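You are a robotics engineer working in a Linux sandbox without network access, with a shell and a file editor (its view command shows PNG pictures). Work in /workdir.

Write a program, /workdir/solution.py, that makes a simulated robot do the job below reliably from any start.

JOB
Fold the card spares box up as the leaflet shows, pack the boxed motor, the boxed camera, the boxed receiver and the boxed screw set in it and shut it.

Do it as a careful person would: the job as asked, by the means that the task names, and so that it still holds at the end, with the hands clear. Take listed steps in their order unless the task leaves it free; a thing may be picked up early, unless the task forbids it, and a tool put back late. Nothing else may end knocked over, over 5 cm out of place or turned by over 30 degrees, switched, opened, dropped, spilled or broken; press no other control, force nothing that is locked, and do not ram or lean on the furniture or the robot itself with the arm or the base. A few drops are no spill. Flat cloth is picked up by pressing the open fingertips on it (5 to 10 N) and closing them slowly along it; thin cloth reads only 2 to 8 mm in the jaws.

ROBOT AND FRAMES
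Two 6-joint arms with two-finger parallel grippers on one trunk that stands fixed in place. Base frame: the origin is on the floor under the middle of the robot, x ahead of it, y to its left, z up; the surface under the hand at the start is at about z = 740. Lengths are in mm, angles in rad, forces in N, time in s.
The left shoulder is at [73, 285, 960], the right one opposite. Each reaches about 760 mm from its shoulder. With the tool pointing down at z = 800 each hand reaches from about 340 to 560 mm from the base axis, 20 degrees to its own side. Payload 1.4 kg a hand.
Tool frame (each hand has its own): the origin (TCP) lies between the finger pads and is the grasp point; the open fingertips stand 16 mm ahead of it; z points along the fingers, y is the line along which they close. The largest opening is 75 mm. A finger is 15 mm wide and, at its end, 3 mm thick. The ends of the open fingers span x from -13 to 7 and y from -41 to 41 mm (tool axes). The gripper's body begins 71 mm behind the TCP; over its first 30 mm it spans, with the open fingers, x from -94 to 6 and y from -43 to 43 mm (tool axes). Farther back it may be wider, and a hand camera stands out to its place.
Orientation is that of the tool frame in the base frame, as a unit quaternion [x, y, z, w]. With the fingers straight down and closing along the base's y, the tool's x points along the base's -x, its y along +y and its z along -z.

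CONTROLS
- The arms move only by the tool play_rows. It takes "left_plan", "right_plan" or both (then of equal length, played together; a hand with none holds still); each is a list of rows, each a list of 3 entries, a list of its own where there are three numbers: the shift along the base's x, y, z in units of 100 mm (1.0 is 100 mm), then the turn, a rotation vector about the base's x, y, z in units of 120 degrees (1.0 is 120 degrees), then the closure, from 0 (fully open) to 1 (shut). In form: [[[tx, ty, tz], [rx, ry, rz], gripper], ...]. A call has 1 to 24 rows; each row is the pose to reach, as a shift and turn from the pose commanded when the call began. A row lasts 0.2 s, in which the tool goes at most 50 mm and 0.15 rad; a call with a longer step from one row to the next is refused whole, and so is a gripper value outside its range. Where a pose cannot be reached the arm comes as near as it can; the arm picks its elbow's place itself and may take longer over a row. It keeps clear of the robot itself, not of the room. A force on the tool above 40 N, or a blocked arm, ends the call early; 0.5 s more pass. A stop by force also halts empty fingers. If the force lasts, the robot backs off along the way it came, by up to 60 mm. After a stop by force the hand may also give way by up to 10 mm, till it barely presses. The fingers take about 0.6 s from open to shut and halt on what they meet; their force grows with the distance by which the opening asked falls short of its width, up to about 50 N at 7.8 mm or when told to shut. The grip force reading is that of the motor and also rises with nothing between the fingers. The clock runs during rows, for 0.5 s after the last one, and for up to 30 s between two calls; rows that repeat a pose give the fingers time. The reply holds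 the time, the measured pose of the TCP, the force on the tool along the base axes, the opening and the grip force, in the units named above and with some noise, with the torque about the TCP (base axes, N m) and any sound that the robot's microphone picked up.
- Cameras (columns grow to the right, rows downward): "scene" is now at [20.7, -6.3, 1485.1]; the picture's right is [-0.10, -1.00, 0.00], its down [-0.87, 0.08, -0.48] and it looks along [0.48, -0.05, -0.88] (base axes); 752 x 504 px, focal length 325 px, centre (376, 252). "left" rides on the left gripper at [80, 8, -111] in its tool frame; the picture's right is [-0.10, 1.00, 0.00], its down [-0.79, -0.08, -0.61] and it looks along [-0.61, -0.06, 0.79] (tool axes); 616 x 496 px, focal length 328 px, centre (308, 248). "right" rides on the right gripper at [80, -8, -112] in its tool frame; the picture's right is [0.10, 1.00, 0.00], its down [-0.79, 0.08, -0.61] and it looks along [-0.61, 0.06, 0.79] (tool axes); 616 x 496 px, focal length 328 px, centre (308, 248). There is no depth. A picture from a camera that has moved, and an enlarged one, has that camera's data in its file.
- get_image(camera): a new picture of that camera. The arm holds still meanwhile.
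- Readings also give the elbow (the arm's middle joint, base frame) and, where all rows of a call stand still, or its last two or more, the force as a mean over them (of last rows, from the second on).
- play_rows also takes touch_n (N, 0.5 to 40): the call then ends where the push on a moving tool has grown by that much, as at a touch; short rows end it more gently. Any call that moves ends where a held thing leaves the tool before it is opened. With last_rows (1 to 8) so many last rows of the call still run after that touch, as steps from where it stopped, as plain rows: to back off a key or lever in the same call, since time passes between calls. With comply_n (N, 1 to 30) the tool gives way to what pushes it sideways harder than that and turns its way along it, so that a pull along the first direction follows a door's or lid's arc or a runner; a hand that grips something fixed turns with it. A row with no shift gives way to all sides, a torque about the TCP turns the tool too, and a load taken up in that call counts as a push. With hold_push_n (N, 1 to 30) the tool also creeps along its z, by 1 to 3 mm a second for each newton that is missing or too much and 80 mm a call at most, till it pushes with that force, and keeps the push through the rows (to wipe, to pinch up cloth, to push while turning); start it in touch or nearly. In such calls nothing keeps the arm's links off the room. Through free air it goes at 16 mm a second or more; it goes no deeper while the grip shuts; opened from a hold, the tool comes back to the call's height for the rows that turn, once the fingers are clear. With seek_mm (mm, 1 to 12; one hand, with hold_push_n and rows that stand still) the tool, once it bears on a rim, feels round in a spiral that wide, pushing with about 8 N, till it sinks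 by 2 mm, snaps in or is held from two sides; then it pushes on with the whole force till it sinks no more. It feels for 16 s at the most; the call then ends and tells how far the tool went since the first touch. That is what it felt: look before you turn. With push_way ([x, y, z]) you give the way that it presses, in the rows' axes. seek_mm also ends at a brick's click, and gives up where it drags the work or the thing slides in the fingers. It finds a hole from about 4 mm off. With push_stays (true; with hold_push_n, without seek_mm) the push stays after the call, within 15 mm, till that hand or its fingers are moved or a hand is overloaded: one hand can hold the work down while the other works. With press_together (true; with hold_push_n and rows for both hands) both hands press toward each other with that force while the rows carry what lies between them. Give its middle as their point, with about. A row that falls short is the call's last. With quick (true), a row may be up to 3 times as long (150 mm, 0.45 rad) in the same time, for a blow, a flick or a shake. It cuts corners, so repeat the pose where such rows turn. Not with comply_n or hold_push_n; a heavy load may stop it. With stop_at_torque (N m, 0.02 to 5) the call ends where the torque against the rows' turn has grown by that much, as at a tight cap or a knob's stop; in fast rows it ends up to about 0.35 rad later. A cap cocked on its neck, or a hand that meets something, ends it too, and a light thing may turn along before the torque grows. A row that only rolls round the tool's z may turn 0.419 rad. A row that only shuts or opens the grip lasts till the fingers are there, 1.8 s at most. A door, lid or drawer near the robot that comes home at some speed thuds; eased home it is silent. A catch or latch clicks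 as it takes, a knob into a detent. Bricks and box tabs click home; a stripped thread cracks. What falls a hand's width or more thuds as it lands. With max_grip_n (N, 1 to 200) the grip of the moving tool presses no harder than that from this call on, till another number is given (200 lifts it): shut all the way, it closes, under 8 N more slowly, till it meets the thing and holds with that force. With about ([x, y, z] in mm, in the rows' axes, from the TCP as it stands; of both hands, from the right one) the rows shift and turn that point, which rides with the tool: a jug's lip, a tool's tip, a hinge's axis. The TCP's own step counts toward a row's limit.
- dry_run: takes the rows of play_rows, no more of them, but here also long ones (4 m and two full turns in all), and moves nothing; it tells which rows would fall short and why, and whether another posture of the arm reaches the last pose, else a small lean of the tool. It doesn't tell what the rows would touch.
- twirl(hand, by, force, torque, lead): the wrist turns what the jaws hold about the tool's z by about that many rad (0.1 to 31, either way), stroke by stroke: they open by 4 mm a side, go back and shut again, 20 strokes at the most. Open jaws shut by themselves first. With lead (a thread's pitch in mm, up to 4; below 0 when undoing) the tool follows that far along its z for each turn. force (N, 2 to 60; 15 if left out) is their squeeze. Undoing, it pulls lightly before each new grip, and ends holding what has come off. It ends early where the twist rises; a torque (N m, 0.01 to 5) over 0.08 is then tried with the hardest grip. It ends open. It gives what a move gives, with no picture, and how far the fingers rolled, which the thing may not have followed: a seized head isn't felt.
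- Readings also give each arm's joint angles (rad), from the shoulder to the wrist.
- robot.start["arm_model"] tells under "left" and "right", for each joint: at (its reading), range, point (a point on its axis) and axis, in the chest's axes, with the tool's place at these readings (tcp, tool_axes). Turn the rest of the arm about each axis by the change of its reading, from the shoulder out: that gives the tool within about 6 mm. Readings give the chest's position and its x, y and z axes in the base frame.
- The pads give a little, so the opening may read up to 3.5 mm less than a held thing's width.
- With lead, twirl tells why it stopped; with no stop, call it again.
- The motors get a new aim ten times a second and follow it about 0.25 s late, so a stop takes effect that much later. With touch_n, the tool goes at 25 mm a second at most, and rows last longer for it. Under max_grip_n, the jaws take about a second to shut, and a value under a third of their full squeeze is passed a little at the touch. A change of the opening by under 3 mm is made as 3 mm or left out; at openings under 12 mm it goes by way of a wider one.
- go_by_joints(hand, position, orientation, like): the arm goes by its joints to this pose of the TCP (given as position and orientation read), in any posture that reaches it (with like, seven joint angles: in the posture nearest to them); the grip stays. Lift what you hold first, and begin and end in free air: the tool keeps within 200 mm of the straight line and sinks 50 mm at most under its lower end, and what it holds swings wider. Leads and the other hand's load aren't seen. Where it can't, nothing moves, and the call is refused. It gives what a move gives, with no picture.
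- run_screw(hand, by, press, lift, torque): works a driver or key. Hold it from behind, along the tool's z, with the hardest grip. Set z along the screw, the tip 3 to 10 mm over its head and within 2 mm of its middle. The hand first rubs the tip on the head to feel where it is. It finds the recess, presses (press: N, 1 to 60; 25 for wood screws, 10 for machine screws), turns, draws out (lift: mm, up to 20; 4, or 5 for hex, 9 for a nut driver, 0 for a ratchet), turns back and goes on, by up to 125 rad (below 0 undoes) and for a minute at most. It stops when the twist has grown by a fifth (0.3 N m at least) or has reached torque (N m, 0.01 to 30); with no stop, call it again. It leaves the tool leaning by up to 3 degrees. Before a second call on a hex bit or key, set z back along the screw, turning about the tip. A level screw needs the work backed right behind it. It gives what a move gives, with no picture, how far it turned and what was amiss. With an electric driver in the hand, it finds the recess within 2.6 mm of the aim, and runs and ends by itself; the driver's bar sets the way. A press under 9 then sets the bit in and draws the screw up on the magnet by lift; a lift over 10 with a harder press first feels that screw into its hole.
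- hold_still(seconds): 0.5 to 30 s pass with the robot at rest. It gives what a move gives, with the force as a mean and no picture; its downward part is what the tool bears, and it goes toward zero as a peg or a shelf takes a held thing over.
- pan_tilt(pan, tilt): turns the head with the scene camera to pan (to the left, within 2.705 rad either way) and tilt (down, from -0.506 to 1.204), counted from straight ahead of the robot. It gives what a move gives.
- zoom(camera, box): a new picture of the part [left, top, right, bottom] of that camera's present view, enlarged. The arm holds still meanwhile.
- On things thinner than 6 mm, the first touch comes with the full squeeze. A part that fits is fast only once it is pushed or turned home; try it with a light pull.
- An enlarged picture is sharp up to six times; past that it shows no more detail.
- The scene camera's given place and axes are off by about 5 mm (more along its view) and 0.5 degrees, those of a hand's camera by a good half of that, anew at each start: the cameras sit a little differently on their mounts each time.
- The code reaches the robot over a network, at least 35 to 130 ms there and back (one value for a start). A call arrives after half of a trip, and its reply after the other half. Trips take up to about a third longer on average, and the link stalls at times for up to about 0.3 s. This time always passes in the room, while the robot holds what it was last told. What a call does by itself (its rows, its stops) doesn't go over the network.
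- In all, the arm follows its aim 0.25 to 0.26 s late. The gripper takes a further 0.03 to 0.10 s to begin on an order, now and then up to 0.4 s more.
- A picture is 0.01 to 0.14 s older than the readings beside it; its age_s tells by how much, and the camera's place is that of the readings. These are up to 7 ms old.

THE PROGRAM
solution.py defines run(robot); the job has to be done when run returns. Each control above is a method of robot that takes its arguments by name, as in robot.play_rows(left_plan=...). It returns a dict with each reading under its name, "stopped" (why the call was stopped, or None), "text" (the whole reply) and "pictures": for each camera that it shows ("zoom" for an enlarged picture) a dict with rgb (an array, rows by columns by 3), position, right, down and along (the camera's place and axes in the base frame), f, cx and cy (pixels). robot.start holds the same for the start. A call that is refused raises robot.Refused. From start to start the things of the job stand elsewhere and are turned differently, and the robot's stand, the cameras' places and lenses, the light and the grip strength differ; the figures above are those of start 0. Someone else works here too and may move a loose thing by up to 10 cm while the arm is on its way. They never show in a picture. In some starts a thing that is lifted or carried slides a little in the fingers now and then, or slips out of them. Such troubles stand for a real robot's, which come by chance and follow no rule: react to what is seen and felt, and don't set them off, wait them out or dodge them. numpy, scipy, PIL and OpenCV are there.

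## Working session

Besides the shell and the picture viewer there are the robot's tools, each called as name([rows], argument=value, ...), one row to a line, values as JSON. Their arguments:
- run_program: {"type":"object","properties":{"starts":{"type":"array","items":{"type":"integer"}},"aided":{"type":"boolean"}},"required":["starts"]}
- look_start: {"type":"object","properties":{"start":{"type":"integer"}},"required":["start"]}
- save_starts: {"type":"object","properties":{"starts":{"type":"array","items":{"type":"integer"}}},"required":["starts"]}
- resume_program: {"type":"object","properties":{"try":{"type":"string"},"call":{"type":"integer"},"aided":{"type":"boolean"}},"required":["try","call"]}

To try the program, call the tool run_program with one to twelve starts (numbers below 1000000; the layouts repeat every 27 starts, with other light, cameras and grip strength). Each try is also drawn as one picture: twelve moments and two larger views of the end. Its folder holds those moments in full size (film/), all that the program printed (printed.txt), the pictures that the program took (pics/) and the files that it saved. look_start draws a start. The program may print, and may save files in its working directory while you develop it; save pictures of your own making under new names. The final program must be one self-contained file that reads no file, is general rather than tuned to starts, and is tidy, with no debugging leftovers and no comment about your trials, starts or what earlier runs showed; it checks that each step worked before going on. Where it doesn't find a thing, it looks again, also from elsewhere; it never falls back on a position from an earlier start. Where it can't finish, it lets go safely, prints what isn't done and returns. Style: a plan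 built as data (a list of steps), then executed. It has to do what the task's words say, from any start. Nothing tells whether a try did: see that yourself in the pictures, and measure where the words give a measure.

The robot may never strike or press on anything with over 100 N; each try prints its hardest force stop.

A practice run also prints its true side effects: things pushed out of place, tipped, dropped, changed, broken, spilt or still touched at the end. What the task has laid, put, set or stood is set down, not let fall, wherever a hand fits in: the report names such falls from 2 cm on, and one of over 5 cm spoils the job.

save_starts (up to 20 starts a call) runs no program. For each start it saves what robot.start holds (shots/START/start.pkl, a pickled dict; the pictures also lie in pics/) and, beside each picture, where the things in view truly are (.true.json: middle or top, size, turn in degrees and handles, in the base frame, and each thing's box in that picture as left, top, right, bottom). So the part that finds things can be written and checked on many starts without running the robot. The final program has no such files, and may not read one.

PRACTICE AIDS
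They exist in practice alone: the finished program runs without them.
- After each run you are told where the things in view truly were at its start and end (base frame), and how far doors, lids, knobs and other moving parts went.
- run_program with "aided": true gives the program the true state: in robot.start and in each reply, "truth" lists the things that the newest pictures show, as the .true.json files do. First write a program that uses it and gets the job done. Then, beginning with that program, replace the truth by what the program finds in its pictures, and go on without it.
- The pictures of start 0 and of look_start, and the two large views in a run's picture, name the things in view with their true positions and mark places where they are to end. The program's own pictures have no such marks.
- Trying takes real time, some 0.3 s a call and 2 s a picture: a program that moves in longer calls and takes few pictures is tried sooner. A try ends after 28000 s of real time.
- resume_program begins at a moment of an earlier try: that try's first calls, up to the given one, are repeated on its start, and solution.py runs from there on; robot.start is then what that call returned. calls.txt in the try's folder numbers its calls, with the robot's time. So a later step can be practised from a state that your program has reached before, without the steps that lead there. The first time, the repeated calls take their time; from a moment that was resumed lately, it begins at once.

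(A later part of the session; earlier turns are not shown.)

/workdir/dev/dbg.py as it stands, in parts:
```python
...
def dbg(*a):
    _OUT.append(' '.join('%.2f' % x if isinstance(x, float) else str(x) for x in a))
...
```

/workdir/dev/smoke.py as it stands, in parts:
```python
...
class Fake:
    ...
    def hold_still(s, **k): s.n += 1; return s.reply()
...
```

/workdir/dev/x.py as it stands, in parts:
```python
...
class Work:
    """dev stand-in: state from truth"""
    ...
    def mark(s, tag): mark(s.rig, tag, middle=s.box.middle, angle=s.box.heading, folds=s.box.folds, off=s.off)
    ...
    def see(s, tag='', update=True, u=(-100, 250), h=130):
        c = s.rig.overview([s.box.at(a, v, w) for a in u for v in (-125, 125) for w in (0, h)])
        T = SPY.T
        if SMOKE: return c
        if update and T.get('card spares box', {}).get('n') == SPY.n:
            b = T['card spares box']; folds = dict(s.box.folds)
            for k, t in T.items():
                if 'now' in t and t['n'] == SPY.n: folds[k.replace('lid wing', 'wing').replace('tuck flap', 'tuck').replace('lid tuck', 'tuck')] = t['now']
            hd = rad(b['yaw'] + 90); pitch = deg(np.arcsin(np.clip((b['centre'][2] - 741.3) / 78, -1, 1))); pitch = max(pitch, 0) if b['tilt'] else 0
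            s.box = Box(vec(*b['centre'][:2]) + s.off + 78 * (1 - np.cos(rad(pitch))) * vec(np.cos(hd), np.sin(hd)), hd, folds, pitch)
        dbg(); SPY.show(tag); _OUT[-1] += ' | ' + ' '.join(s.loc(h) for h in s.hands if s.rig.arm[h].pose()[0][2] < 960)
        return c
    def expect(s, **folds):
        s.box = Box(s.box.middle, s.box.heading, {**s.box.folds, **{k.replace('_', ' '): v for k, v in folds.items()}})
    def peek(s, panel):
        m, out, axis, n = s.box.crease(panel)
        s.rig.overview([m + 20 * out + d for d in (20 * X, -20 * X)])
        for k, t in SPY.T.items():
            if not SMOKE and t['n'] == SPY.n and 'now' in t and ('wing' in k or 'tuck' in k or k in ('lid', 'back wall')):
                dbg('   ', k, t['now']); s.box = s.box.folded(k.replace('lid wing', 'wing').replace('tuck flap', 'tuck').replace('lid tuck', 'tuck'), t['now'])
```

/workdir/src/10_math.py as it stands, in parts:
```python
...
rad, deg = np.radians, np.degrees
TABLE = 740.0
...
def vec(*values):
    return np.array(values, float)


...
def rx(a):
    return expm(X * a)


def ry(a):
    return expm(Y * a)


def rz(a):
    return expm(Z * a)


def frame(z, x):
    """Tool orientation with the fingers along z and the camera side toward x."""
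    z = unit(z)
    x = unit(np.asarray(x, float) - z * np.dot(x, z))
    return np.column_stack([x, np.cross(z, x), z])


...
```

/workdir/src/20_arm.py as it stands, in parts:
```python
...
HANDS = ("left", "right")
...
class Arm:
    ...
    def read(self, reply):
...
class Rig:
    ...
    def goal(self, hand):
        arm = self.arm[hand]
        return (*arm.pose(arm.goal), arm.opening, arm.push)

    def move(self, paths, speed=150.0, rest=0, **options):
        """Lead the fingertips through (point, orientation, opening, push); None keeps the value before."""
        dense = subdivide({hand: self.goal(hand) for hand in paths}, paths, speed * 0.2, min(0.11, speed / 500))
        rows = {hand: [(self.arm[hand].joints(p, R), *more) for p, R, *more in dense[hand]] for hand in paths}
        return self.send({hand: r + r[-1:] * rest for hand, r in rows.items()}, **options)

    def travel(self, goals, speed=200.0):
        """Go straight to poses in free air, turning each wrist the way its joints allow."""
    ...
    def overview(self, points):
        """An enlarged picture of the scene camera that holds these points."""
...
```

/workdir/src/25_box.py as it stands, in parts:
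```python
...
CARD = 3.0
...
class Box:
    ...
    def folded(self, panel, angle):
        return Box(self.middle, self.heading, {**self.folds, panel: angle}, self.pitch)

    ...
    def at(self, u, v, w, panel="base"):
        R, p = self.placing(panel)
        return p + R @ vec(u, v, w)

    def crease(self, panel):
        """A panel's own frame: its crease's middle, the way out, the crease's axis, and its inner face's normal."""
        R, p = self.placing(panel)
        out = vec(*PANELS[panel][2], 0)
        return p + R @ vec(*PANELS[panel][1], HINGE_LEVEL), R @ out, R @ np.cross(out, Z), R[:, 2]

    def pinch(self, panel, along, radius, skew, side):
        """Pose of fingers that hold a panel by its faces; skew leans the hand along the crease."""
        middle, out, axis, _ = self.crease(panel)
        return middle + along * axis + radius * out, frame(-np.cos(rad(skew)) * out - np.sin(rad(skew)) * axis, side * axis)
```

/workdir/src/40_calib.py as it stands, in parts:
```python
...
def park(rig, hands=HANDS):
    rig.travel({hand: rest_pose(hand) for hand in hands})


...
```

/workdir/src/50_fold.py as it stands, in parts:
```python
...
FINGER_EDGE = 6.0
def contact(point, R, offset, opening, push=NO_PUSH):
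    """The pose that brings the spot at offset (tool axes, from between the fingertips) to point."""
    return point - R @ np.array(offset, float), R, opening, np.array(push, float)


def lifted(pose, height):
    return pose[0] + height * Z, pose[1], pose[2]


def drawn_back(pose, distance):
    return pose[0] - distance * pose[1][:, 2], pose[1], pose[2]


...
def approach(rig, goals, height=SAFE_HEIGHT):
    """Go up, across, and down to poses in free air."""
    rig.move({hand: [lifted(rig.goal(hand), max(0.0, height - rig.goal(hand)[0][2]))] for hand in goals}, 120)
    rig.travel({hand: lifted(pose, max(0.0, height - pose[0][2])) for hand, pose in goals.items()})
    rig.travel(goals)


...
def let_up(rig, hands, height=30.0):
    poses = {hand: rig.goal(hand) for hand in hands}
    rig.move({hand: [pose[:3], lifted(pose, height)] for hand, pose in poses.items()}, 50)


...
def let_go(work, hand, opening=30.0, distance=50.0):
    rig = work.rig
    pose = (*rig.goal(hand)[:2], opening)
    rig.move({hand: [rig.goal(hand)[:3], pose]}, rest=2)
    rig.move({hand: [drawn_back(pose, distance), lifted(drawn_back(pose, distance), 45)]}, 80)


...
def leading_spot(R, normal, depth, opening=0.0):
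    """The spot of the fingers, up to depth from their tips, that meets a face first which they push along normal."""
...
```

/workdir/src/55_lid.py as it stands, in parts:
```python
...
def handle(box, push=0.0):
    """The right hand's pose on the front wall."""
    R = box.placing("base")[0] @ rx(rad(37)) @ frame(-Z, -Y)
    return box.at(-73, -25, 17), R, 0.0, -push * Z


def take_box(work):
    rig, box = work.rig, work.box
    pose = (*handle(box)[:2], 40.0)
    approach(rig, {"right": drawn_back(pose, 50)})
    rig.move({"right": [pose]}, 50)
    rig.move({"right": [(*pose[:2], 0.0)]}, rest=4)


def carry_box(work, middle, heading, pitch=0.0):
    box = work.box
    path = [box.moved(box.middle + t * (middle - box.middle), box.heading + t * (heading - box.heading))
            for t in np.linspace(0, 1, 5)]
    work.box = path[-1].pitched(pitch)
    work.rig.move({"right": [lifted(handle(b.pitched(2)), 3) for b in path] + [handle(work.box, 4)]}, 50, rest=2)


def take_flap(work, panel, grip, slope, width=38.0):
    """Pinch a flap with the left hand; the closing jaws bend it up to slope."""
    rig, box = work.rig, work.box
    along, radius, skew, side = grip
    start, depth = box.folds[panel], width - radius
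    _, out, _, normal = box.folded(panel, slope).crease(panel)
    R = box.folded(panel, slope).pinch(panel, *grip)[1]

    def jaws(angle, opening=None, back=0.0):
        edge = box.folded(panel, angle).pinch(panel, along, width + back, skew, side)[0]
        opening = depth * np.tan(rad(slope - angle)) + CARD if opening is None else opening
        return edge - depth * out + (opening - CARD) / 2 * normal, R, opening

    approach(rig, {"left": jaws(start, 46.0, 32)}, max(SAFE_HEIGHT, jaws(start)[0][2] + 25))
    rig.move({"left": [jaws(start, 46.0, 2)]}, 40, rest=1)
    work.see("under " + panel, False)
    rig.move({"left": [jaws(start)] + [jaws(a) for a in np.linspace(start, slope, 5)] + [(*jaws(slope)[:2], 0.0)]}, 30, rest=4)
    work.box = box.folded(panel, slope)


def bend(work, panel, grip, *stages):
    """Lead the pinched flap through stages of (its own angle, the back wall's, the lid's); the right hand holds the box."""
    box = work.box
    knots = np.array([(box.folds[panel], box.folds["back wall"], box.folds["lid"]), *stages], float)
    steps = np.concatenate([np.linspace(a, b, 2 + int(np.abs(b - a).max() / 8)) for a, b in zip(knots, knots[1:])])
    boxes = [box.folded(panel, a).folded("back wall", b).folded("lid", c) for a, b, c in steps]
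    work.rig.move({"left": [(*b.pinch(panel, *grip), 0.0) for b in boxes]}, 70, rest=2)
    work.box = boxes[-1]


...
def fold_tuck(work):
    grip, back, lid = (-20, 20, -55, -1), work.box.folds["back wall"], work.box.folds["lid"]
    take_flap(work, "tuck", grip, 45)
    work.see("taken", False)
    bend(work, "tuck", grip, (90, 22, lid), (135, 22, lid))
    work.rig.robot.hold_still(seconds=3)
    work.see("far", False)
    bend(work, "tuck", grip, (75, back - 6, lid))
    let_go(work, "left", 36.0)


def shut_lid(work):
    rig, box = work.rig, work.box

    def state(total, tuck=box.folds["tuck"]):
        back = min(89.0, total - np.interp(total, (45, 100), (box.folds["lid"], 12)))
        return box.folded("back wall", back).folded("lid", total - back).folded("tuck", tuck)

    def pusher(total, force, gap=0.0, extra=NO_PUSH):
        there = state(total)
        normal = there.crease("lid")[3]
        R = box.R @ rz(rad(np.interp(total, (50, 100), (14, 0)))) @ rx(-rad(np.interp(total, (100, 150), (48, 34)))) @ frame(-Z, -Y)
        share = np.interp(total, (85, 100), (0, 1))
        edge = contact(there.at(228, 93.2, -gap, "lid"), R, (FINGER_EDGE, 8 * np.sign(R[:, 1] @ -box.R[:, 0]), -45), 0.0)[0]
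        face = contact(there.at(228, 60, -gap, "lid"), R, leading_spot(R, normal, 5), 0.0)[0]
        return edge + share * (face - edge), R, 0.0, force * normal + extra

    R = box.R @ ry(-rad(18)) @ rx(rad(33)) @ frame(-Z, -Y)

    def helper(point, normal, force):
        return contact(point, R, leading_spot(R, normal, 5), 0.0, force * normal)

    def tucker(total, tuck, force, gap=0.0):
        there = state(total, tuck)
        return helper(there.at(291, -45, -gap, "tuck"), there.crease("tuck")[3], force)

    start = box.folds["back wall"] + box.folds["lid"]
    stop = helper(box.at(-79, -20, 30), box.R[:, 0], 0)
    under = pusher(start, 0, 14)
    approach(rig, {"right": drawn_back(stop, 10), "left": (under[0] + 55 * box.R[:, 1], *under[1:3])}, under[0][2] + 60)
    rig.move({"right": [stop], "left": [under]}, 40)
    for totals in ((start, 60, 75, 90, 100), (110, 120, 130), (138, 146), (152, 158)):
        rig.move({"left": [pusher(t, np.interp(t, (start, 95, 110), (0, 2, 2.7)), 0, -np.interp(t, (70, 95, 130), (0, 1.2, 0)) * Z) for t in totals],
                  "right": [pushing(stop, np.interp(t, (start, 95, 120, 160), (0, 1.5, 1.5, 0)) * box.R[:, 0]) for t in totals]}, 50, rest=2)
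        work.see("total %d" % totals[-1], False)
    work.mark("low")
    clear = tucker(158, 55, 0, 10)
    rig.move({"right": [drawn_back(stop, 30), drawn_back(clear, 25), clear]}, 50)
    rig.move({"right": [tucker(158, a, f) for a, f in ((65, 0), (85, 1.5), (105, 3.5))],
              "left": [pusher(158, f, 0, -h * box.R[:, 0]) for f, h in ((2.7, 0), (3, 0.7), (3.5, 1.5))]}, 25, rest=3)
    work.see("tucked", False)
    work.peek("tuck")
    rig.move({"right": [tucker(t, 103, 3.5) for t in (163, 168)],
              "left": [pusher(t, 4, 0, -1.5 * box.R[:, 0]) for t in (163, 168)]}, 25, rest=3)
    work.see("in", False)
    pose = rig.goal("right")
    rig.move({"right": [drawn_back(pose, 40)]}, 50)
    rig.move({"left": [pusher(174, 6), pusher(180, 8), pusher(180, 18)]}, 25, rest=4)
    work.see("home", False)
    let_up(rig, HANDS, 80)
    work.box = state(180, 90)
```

```bash
cd /workdir; dev/o; python3 dev/m.py last 5 320 zoom
```

```text
== 039_start1
335 free | box 367,113,741 -113 0  B=43.8 lid=2.1 rlw=1.3 | R [-74.6 -41.3 103.6] l1,-28 o39.6 g0 F[-1  0 -2]
342 moved | box 355,172,753 -108 8  B=42.7 lid=2.5 rlw=1.3 | R [-78.8 -22.6   9.3] l-8,-38 o8.7 g59 F[ 0 -3  7]
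  # 345 left hand out of reach, approached as far as the arm can: row 1 (row 1: the arm would meet the other arm; short by 19.0 mm and 0.052 rad)
347 under right wing | box 355,172,753 -108 8  B=42.7 lid=2.5 rlw=1.3 | L [150.  -99.5 103.7] l-41,-49 o46.2 g0 F[ 4 -5  0] R [-78.8 -22.1   9. ] l-8,-38 o8.7 g59 F[ 0 -1  8]
  # 348 stopped in row 9 (left hand): the held thing left the tool; the commanded pose is now the measured one
349 taken | box 357,173,754 -108 9  B=39.7 lid=3.5 rlw=44.1 | L [ 144.5 -101.7  119.8] l-44,-51 o3.7 g5 F[ 0 -1  1] R [-75.8 -21.6   9.6] l-9,-38 o8.7 g59 F[-1  1  0]
356 far | box 360,174,758 -109 10  B=28.8 lid=-0.8 rlw=149.9 | L [170.1 -72.  104.3] l-23,60 o2.0 g59 F[-5 -3 -1] R [-73.6 -17.9  12.7] l-10,-39 o8.7 g59 F[2 0 0]
362 moved | box 332,175,753 -74 8  B=34.3 llw=87.9 lid=0.9 | R [-75.5 -22.4  10. ] l-8,-38 o8.7 g58 F[0 3 6]
MARK wings call 362
367 under tuck | box 333,175,753 -74 9  llw=87.9 lid=1.0 rlw=89.9 | L [215.6  22.4 146.2] l2,54 o45.6 g0 F[6 1 1] R [-75.2 -22.9   9.7] l-8,-38 o8.7 g59 F[1 3 4]
  # 368 stopped in row 7 (left hand): the held thing left the tool; the commanded pose is now the measured one
369 taken | box 335,175,754 -74 9  llw=87.9 lid=4.2 lf=36.5 rlw=89.9 | L [207.1  20.6 159. ] l3,55 o3.6 g3 F[0 0 0] R [-74.3 -23.3   9.8] l-9,-38 o8.7 g59 F[ 0 -1  1]
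372 far | box 335,172,750 -75 7  B=-29.4 llw=81.6 lid=71.3 lf=111.3 rlw=89.9 | L [206.   17.   98.3] l-72,78 o2.6 g59 F[-5  1  9] R [-75.8 -23.5   9.8] l-9,-38 o8.8 g59 F[2 2 2]
381 tuck | box 359,38,742 -90 0  llw=81.6 | 
    back wall -0.00
    left lid wing 81.60
    back wall -0.00
    left lid wing 81.60
    back wall -0.00
    left lid wing 81.60
MARK open call 384
391 total 100 | box 372,25,765 -95 18  B=58.0 llw=81.6 lid=61.1 lf=62.4 | L [ 60.9  55.6 140.2] l1,46 o0.0 g46 F[ 4  2 -1] R [-76.6 -17.4  32.9] l-19,-35 o0.0 g46 F[-2 -1 -1]
393 total 130 | box 356,36,753 -82 8  B=59.5 llw=80.8 lid=61.8 lf=62.4 | L [ 29.1  54.9 135.4] l-5,39 o0.0 g45 F[6 3 1] R [-85.3 -19.1  28.7] l-16,-34 o0.0 g46 F[-2  0  0]
395 total 146 | box 340,32,741 -74 0  B=61.0 llw=80.1 lid=61.0 lf=62.4 | L [ 17.9  57.6 115.9] l-7,34 o0.0 g45 F[6 3 4] R [-98.9 -27.3  21.1] l-13,-32 o0.0 g46 F[-1  0  2]
397 total 158 | box 334,29,741 -71 0  B=62.3 llw=79.4 lid=60.3 lf=62.4 | L [ 19.2  52.2 100.2] l-9,34 o0.0 g45 F[4 2 8] R [-104.5  -32.8   16.5] l-12,-31 o0.0 g45 F[-1 -1  1]
MARK low call 397
400 tucked | box 228,17,741 -50 0  B=36.8 llw=78.7 lid=48.4 lf=62.4 rlw=89.8 | L [-41.9  60.8  68.2] l5,30 o0.0 g45 F[0 1 1] R [-42.  -39.1  87.7] l-24,-36 o0.0 g45 F[-2 -2  1]
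    back wall 36.80
    lid 48.40
    right lid wing 89.80
    left lid wing 78.70
403 in | box 218,16,741 -46 0  B=34.0 llw=78.7 lid=47.6 lf=62.4 rlw=89.8 | L [-48.4  61.2  49.6] l5,30 o0.0 g45 F[1 1 2] R [-47.7 -41.5  61.4] l-23,-36 o0.0 g45 F[1 0 2]
406 home | box 214,16,745 -44 3  B=7.8 llw=78.7 lid=74.6 lf=95.2 rlw=89.8 | L [-52.9  82.3   3.1] l4,23 o0.0 g45 F[ 2 -2  7] R [-78.2 -65.1  85.7] l-18,-35 o0.0 g45 F[ 1  1 -1]
409 shut | box 207,11,741 -43 0  B=14.1 llw=78.7 lid=37.3 lf=63.6 rlw=89.8 | 
411 shut | box 207,11,741 -43 0  B=14.1 llw=78.7 lid=37.3 lf=63.6 rlw=89.8 | 
MARK shut call 411
/workdir/runs/039_start1 24 (1600, 1070)
```

View /workdir/pics/m.png

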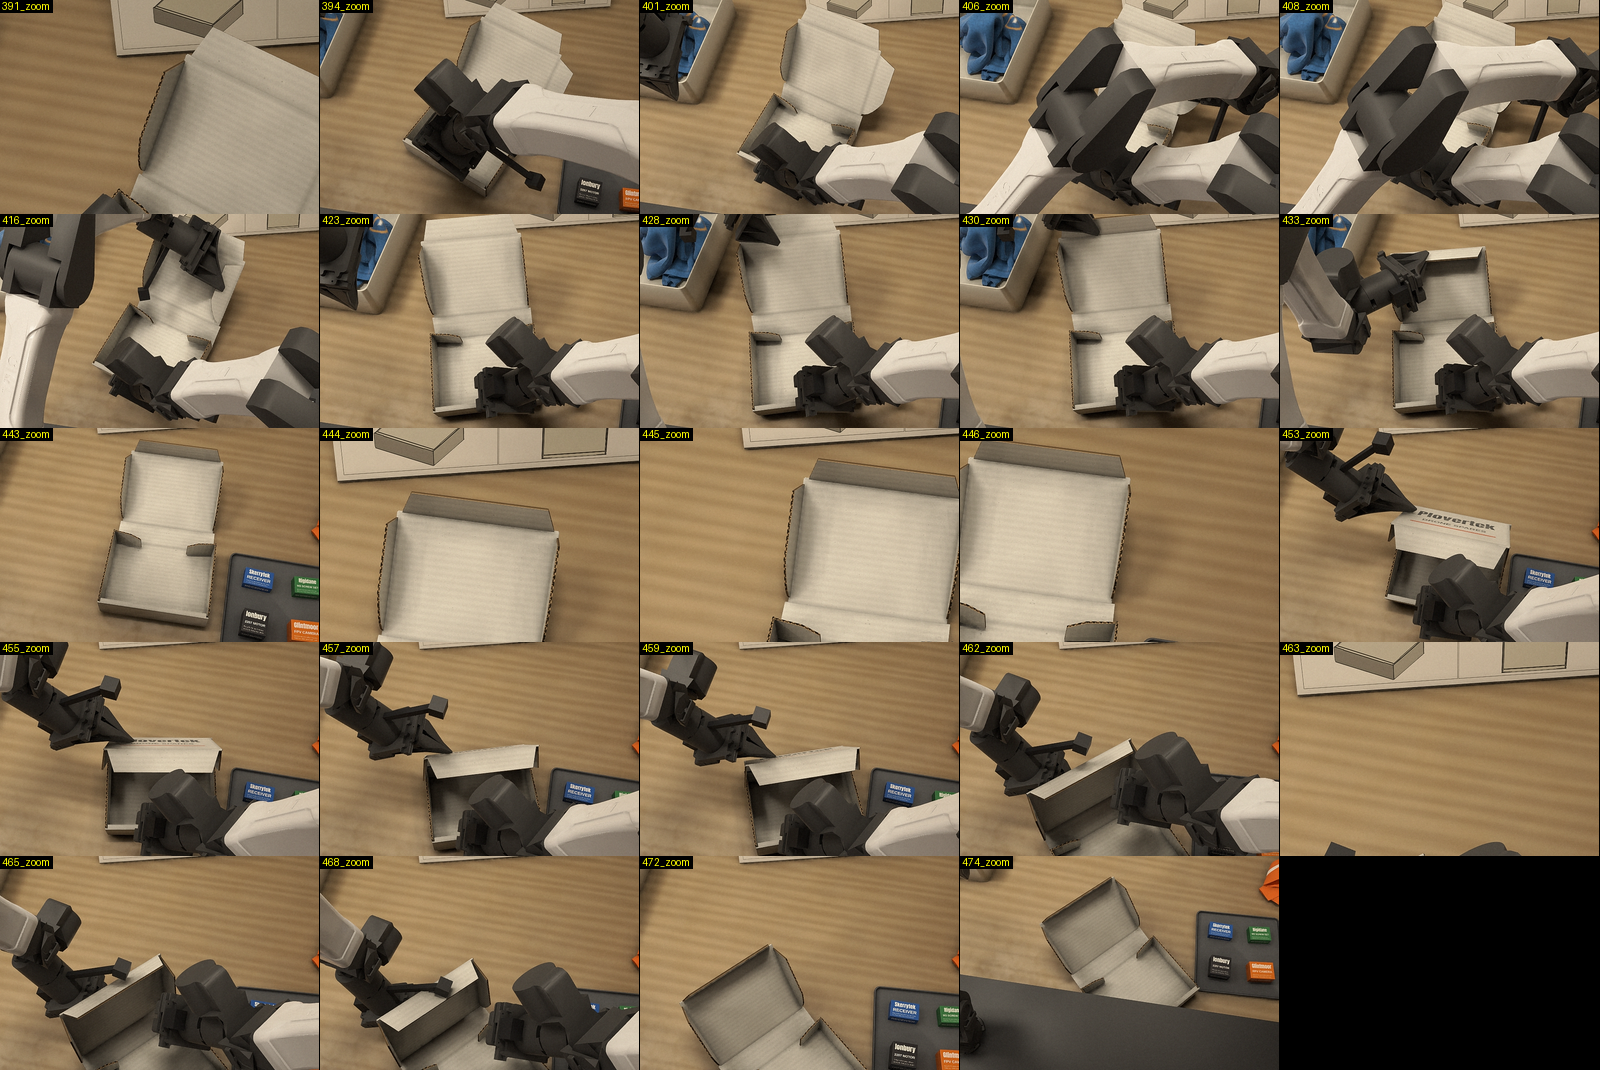

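```bash
cd /workdir
sed -i "s/replace('tuck flap', 'tuck')/replace('lid flap', 'tuck')/g; s/'wing' in k or 'tuck' in k/'wing' in k or 'flap' in k/" dev/x.py
python3 - <<'E'
s=open('src/55_lid.py').read()
s=s.replace('''    rig.move({"left": [jaws(start)] + [jaws(a) for a in np.linspace(start, slope, 5)] + [(*jaws(slope)[:2], 0.0)]}, 30, rest=4)
''','''    midway = jaws((start + slope) / 2)
    rig.move({"left": [(*midway[:2], 34.0)]}, 30, rest=1)
    rig.move({"left": [(*midway[:2], 0.0)]}, rest=5)
''')
s=s.replace('''def bend(work, panel, grip, *stages):''','''def bend(work, panel, grip, *stages, pull=2.0):''').replace('''[(*b.pinch(panel, *grip), 0.0) for b in boxes]''','''[(*b.pinch(panel, *grip), 0.0, pull * b.crease("lid")[1]) for b in boxes]''')
s=s.replace('''    bend(work, "tuck", grip, (90, 22, lid), (135, 22, lid))''','''    bend(work, "tuck", grip, (90, 26, lid), pull=7)
    work.see("90", False)
    bend(work, "tuck", grip, (135, 26, lid), pull=7)''').replace('''(75, back - 6, lid))''','''(75, back, lid), pull=3)''')
a=s.index('def shut_lid')
s=s[:a]+'''def shut_lid(work):
    rig, box = work.rig, work.box

    def state(total, tuck=box.folds["tuck"]):
        back = min(89.0, total - np.interp(total, (45, 100), (box.folds["lid"], 12)))
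        return box.folded("back wall", back).folded("lid", total - back).folded("tuck", tuck)

    def pusher(total, push, gap=0.0):
        there = state(total)
        normal = there.crease("lid")[3]
        R = box.R @ rz(rad(np.interp(total, (50, 100), (14, 0)))) @ rx(-rad(np.interp(total, (100, 150), (48, 34)))) @ ry(
            rad(np.interp(total, (90, 115, 150), (0, 15, 5)))) @ frame(-Z, -Y)
        share = np.interp(total, (85, 108), (0, 1))
        edge = contact(there.at(240, 93.2, -gap, "lid"), R, (FINGER_EDGE, 8 * np.sign(R[:, 1] @ -box.R[:, 0]), -45), 0.0)[0]
        face = contact(there.at(240, 30, -gap, "lid"), R, leading_spot(R, normal, 5), 0.0)[0]
        return edge + share * (face - edge), R, 0.0, box.R @ vec(-push[0], 0, -push[1])

    R = box.R @ ry(-rad(18)) @ rx(rad(33)) @ frame(-Z, -Y)

    def tucker(total, tuck, force, gap=0.0):
        there = state(total, tuck)
        normal = there.crease("tuck")[3]
        return contact(there.at(291, -55, -gap, "tuck"), R, leading_spot(R, normal, 5), 0.0, force * normal)

    start = box.folds["back wall"] + box.folds["lid"]
    take_box(work)
    rig.move({"right": [handle(box, 4)]})
    under = pusher(start, (0, 0), 14)
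    approach(rig, {"left": (under[0] + 55 * box.R[:, 1], *under[1:3])}, under[0][2] + 60)
    rig.move({"left": [under]}, 40)
    rig.move({"left": [pusher(t, push) for t, push in ((start, (0, 0)), (60, (0.6, -0.4)), (75, (1.3, 0)), (90, (2, 0)), (100, (2.6, 0.5)),
                                                      (108, (2.6, 1.2)), (115, (1.5, 2.8)))]}, 50, rest=2)
    work.see("115", False)
    let_go(work, "right", 30.0, 60)
    work.see("free", False)
    clear = tucker(158, 55, 0, 10)
    rig.travel({"right": (clear[0] + box.R @ vec(-35, -70, 40), *clear[1:3])})
    for totals in ((125, 135), (146, 158)):
        rig.move({"left": [pusher(t, (np.interp(t, (115, 140), (1.2, 0.7)), 2.6)) for t in totals]}, 40, rest=2)
        work.see("total %d" % totals[-1], False)
    work.mark("low")
    rig.move({"right": [drawn_back(clear, 25), clear]}, 50)
    rig.move({"right": [tucker(158, a, f) for a, f in ((65, 0), (85, 1.5), (105, 3.5))],
              "left": [pusher(158, push) for push in ((0.7, 2.6), (1.5, 3), (2.5, 3.5))]}, 25, rest=3)
    work.see("tucked", False)
    rig.move({"right": [tucker(t, 103, 3.5) for t in (163, 168)], "left": [pusher(t, (2.5, 4)) for t in (163, 168)]}, 25, rest=3)
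    work.see("in", False)
    rig.move({"right": [drawn_back(rig.goal("right"), 40)]}, 50)
    rig.move({"left": [pusher(174, (1, 6)), pusher(180, (0, 8)), pusher(180, (0, 18))]}, 25, rest=4)
    work.see("home", False)
    let_up(rig, HANDS, 80)
    work.box = state(180, 90)


# ---------------------------------------------------------------- packing

# Part: (length, width, height), and its place in the box.
PARTS = {
    "boxed motor": ((44, 44, 30), (-26, 38)),
    "boxed camera": ((52, 38, 28), (-28, -36)),
    "boxed receiver": ((54, 34, 20), (30, 38)),
    "boxed screw set": ((48, 34, 22), (30, -36)),
}


def pack(work, name):
    rig, box = work.rig, work.box
    (_, width, height), place = PARTS[name]
    foot, yaw = work.find_part(name)

    def jaws(point, heading, opening):
        return point + 9 * Z, rz(heading) @ rx(rad(25)) @ frame(-Z, -Y), opening

    there, low = jaws(foot, yaw, width + 24.0), jaws(box.at(*place, CARD - 2), box.heading, 0.0)
    approach(rig, {"right": lifted(there, 40)}, TABLE + 90)
    rig.move({"right": [there]}, 40)
    rig.move({"right": [(*there[:2], 0.0)]}, rest=7, max_grip_n=12)
    work.see("gripped", False)
    rig.move({"right": [lifted((*there[:2], 0.0), 56), lifted(low, 59)]}, 100, rest=1)
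    rig.move({"right": [low]}, 35, rest=1)
    work.see("placed", False)
    rig.move({"right": [(*low[:2], width + 12.0)]}, rest=3, max_grip_n=200)
    rig.move({"right": [lifted((*low[:2], width + 12.0), 70)]}, 80)
'''
open('src/55_lid.py','w').write(s)
s=open('dev/x.py').read()
s+='''    def find_part(s, name):
        s.rig.overview([vec(337, -191, 744) + d for d in (70 * X, -70 * X)])
        t = SPY.T.get(name) or dict(centre=[337, -191], yaw=-90)
        return vec(*(vec(*t['centre'][:2]) + s.off), 744), rad(t['yaw'] + 90)
'''
open('dev/x.py','w').write(s)
E
cat > dev/e4.py <<'E'
def experiment(rig, st):
    ONLY[:] = ['back wall', 'lid', 'wing', 'tuck']
    w = Work(rig, st)
    fold_tuck(w); park(rig, ['left']); m = vec(360, 85); carry_box(w, m, rad(0)); let_go(w, 'right', 40); park(rig); w.expect(tuck=65); w.see('tuck'); w.peek('tuck'); w.mark('open')
    for name in ('boxed receiver', 'boxed motor', 'boxed screw set', 'boxed camera'): pack(w, name)
    park(rig); w.see('packed'); w.mark('packed'); dbg(w.off, [(k, t['centre'], t['yaw']) for k, t in SPY.T.items() if k.startswith('boxed')])
    shut_lid(w); park(rig); w.see('shut'); rig.robot.hold_still(seconds=10); w.see('shut'); w.mark('shut')
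E
dev/go dev/e4.py 039 wings
```

```text
limit left j3 -1 call 363 approach<take_flap<fold_tuck [548. 281. 903.]
limit left j2 -10 call 363 approach<take_flap<fold_tuck [560. 276. 892.]
limit left j3 -0 call 367 take_flap<fold_tuck<experiment [566. 269. 872.]
smoke ok 469 calls 686 rowsresume 039_start1 362
```

```bash
cd /workdir; ls src dev; wc -l src/* dev/*.py
```

```text
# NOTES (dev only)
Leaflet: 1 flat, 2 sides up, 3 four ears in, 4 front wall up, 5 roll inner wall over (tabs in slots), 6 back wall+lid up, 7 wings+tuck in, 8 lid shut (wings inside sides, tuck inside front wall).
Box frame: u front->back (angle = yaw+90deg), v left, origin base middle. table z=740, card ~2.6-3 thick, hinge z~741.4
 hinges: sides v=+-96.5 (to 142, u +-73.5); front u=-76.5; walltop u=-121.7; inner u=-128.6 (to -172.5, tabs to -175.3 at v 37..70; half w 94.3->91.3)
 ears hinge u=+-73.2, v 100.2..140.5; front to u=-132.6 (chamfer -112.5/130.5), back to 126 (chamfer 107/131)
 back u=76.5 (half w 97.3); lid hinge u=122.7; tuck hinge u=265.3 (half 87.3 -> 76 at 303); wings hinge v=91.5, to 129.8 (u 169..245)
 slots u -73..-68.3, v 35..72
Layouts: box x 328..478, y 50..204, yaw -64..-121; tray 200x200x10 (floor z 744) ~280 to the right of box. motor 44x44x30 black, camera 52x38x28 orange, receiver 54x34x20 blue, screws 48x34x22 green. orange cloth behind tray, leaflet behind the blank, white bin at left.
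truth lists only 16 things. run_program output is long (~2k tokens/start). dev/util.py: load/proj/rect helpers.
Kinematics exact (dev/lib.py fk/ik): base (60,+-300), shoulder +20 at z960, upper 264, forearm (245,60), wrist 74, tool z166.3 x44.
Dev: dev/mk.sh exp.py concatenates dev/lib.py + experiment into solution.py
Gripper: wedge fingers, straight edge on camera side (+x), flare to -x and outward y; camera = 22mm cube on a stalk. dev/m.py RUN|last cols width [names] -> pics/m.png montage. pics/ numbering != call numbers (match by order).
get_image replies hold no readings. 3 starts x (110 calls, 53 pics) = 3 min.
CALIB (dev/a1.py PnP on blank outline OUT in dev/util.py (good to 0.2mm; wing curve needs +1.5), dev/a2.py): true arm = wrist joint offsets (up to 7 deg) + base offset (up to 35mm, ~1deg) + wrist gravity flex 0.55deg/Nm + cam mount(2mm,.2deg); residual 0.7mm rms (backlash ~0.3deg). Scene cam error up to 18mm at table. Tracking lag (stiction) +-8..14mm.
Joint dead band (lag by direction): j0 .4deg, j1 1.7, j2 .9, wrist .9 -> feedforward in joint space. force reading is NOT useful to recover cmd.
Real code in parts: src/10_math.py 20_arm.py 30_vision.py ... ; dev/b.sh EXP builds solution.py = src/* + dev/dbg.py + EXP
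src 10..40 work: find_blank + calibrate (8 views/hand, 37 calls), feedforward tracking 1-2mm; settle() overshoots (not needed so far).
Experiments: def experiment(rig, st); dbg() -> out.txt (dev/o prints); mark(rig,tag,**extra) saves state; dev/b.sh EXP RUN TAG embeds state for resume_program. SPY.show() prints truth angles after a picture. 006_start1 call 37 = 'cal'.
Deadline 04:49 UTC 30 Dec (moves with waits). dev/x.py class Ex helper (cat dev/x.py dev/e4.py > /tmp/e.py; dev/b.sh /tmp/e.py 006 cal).
PHYSICS: flap lifted by friction with UPRIGHT finger (tilt 0 or -10), pressed 10mm beyond edge (~4N); tilt>=8deg outward rides over. Tip on card reads w=3.6, on table 0.7. Hold-down cmd w=-12 gives 8N. Wrist is soft (~0.5N/mm). White tub at left: left forearm hits it at 65deg outward tilt.
dev:
a1.py
a2.py
a3.py
a4.py
a5.py
a6.py
b.sh
cal.pkl
dbg.py
e1.py
e2.py
e3.py
e4.py
go
kin.py
lib.py
m.py
mk.sh
o
off.py
smoke.py
util.py
x.py

src:
10_math.py
20_arm.py
25_box.py
30_vision.py
40_calib.py
50_fold.py
55_lid.py
   59 src/10_math.py
  243 src/20_arm.py
   80 src/25_box.py
  158 src/30_vision.py
   94 src/40_calib.py
  348 src/50_fold.py
  235 src/55_lid.py
   53 dev/a1.py
   26 dev/a2.py
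   27 dev/a3.py
   16 dev/a4.py
   15 dev/a5.py
   10 dev/a6.py
   55 dev/dbg.py
   14 dev/e1.py
   33 dev/e2.py
   15 dev/e3.py
    7 dev/e4.py
   20 dev/kin.py
  117 dev/lib.py
   21 dev/m.py
   26 dev/off.py
   66 dev/smoke.py
   42 dev/util.py
   34 dev/x.py
 1814 total
```

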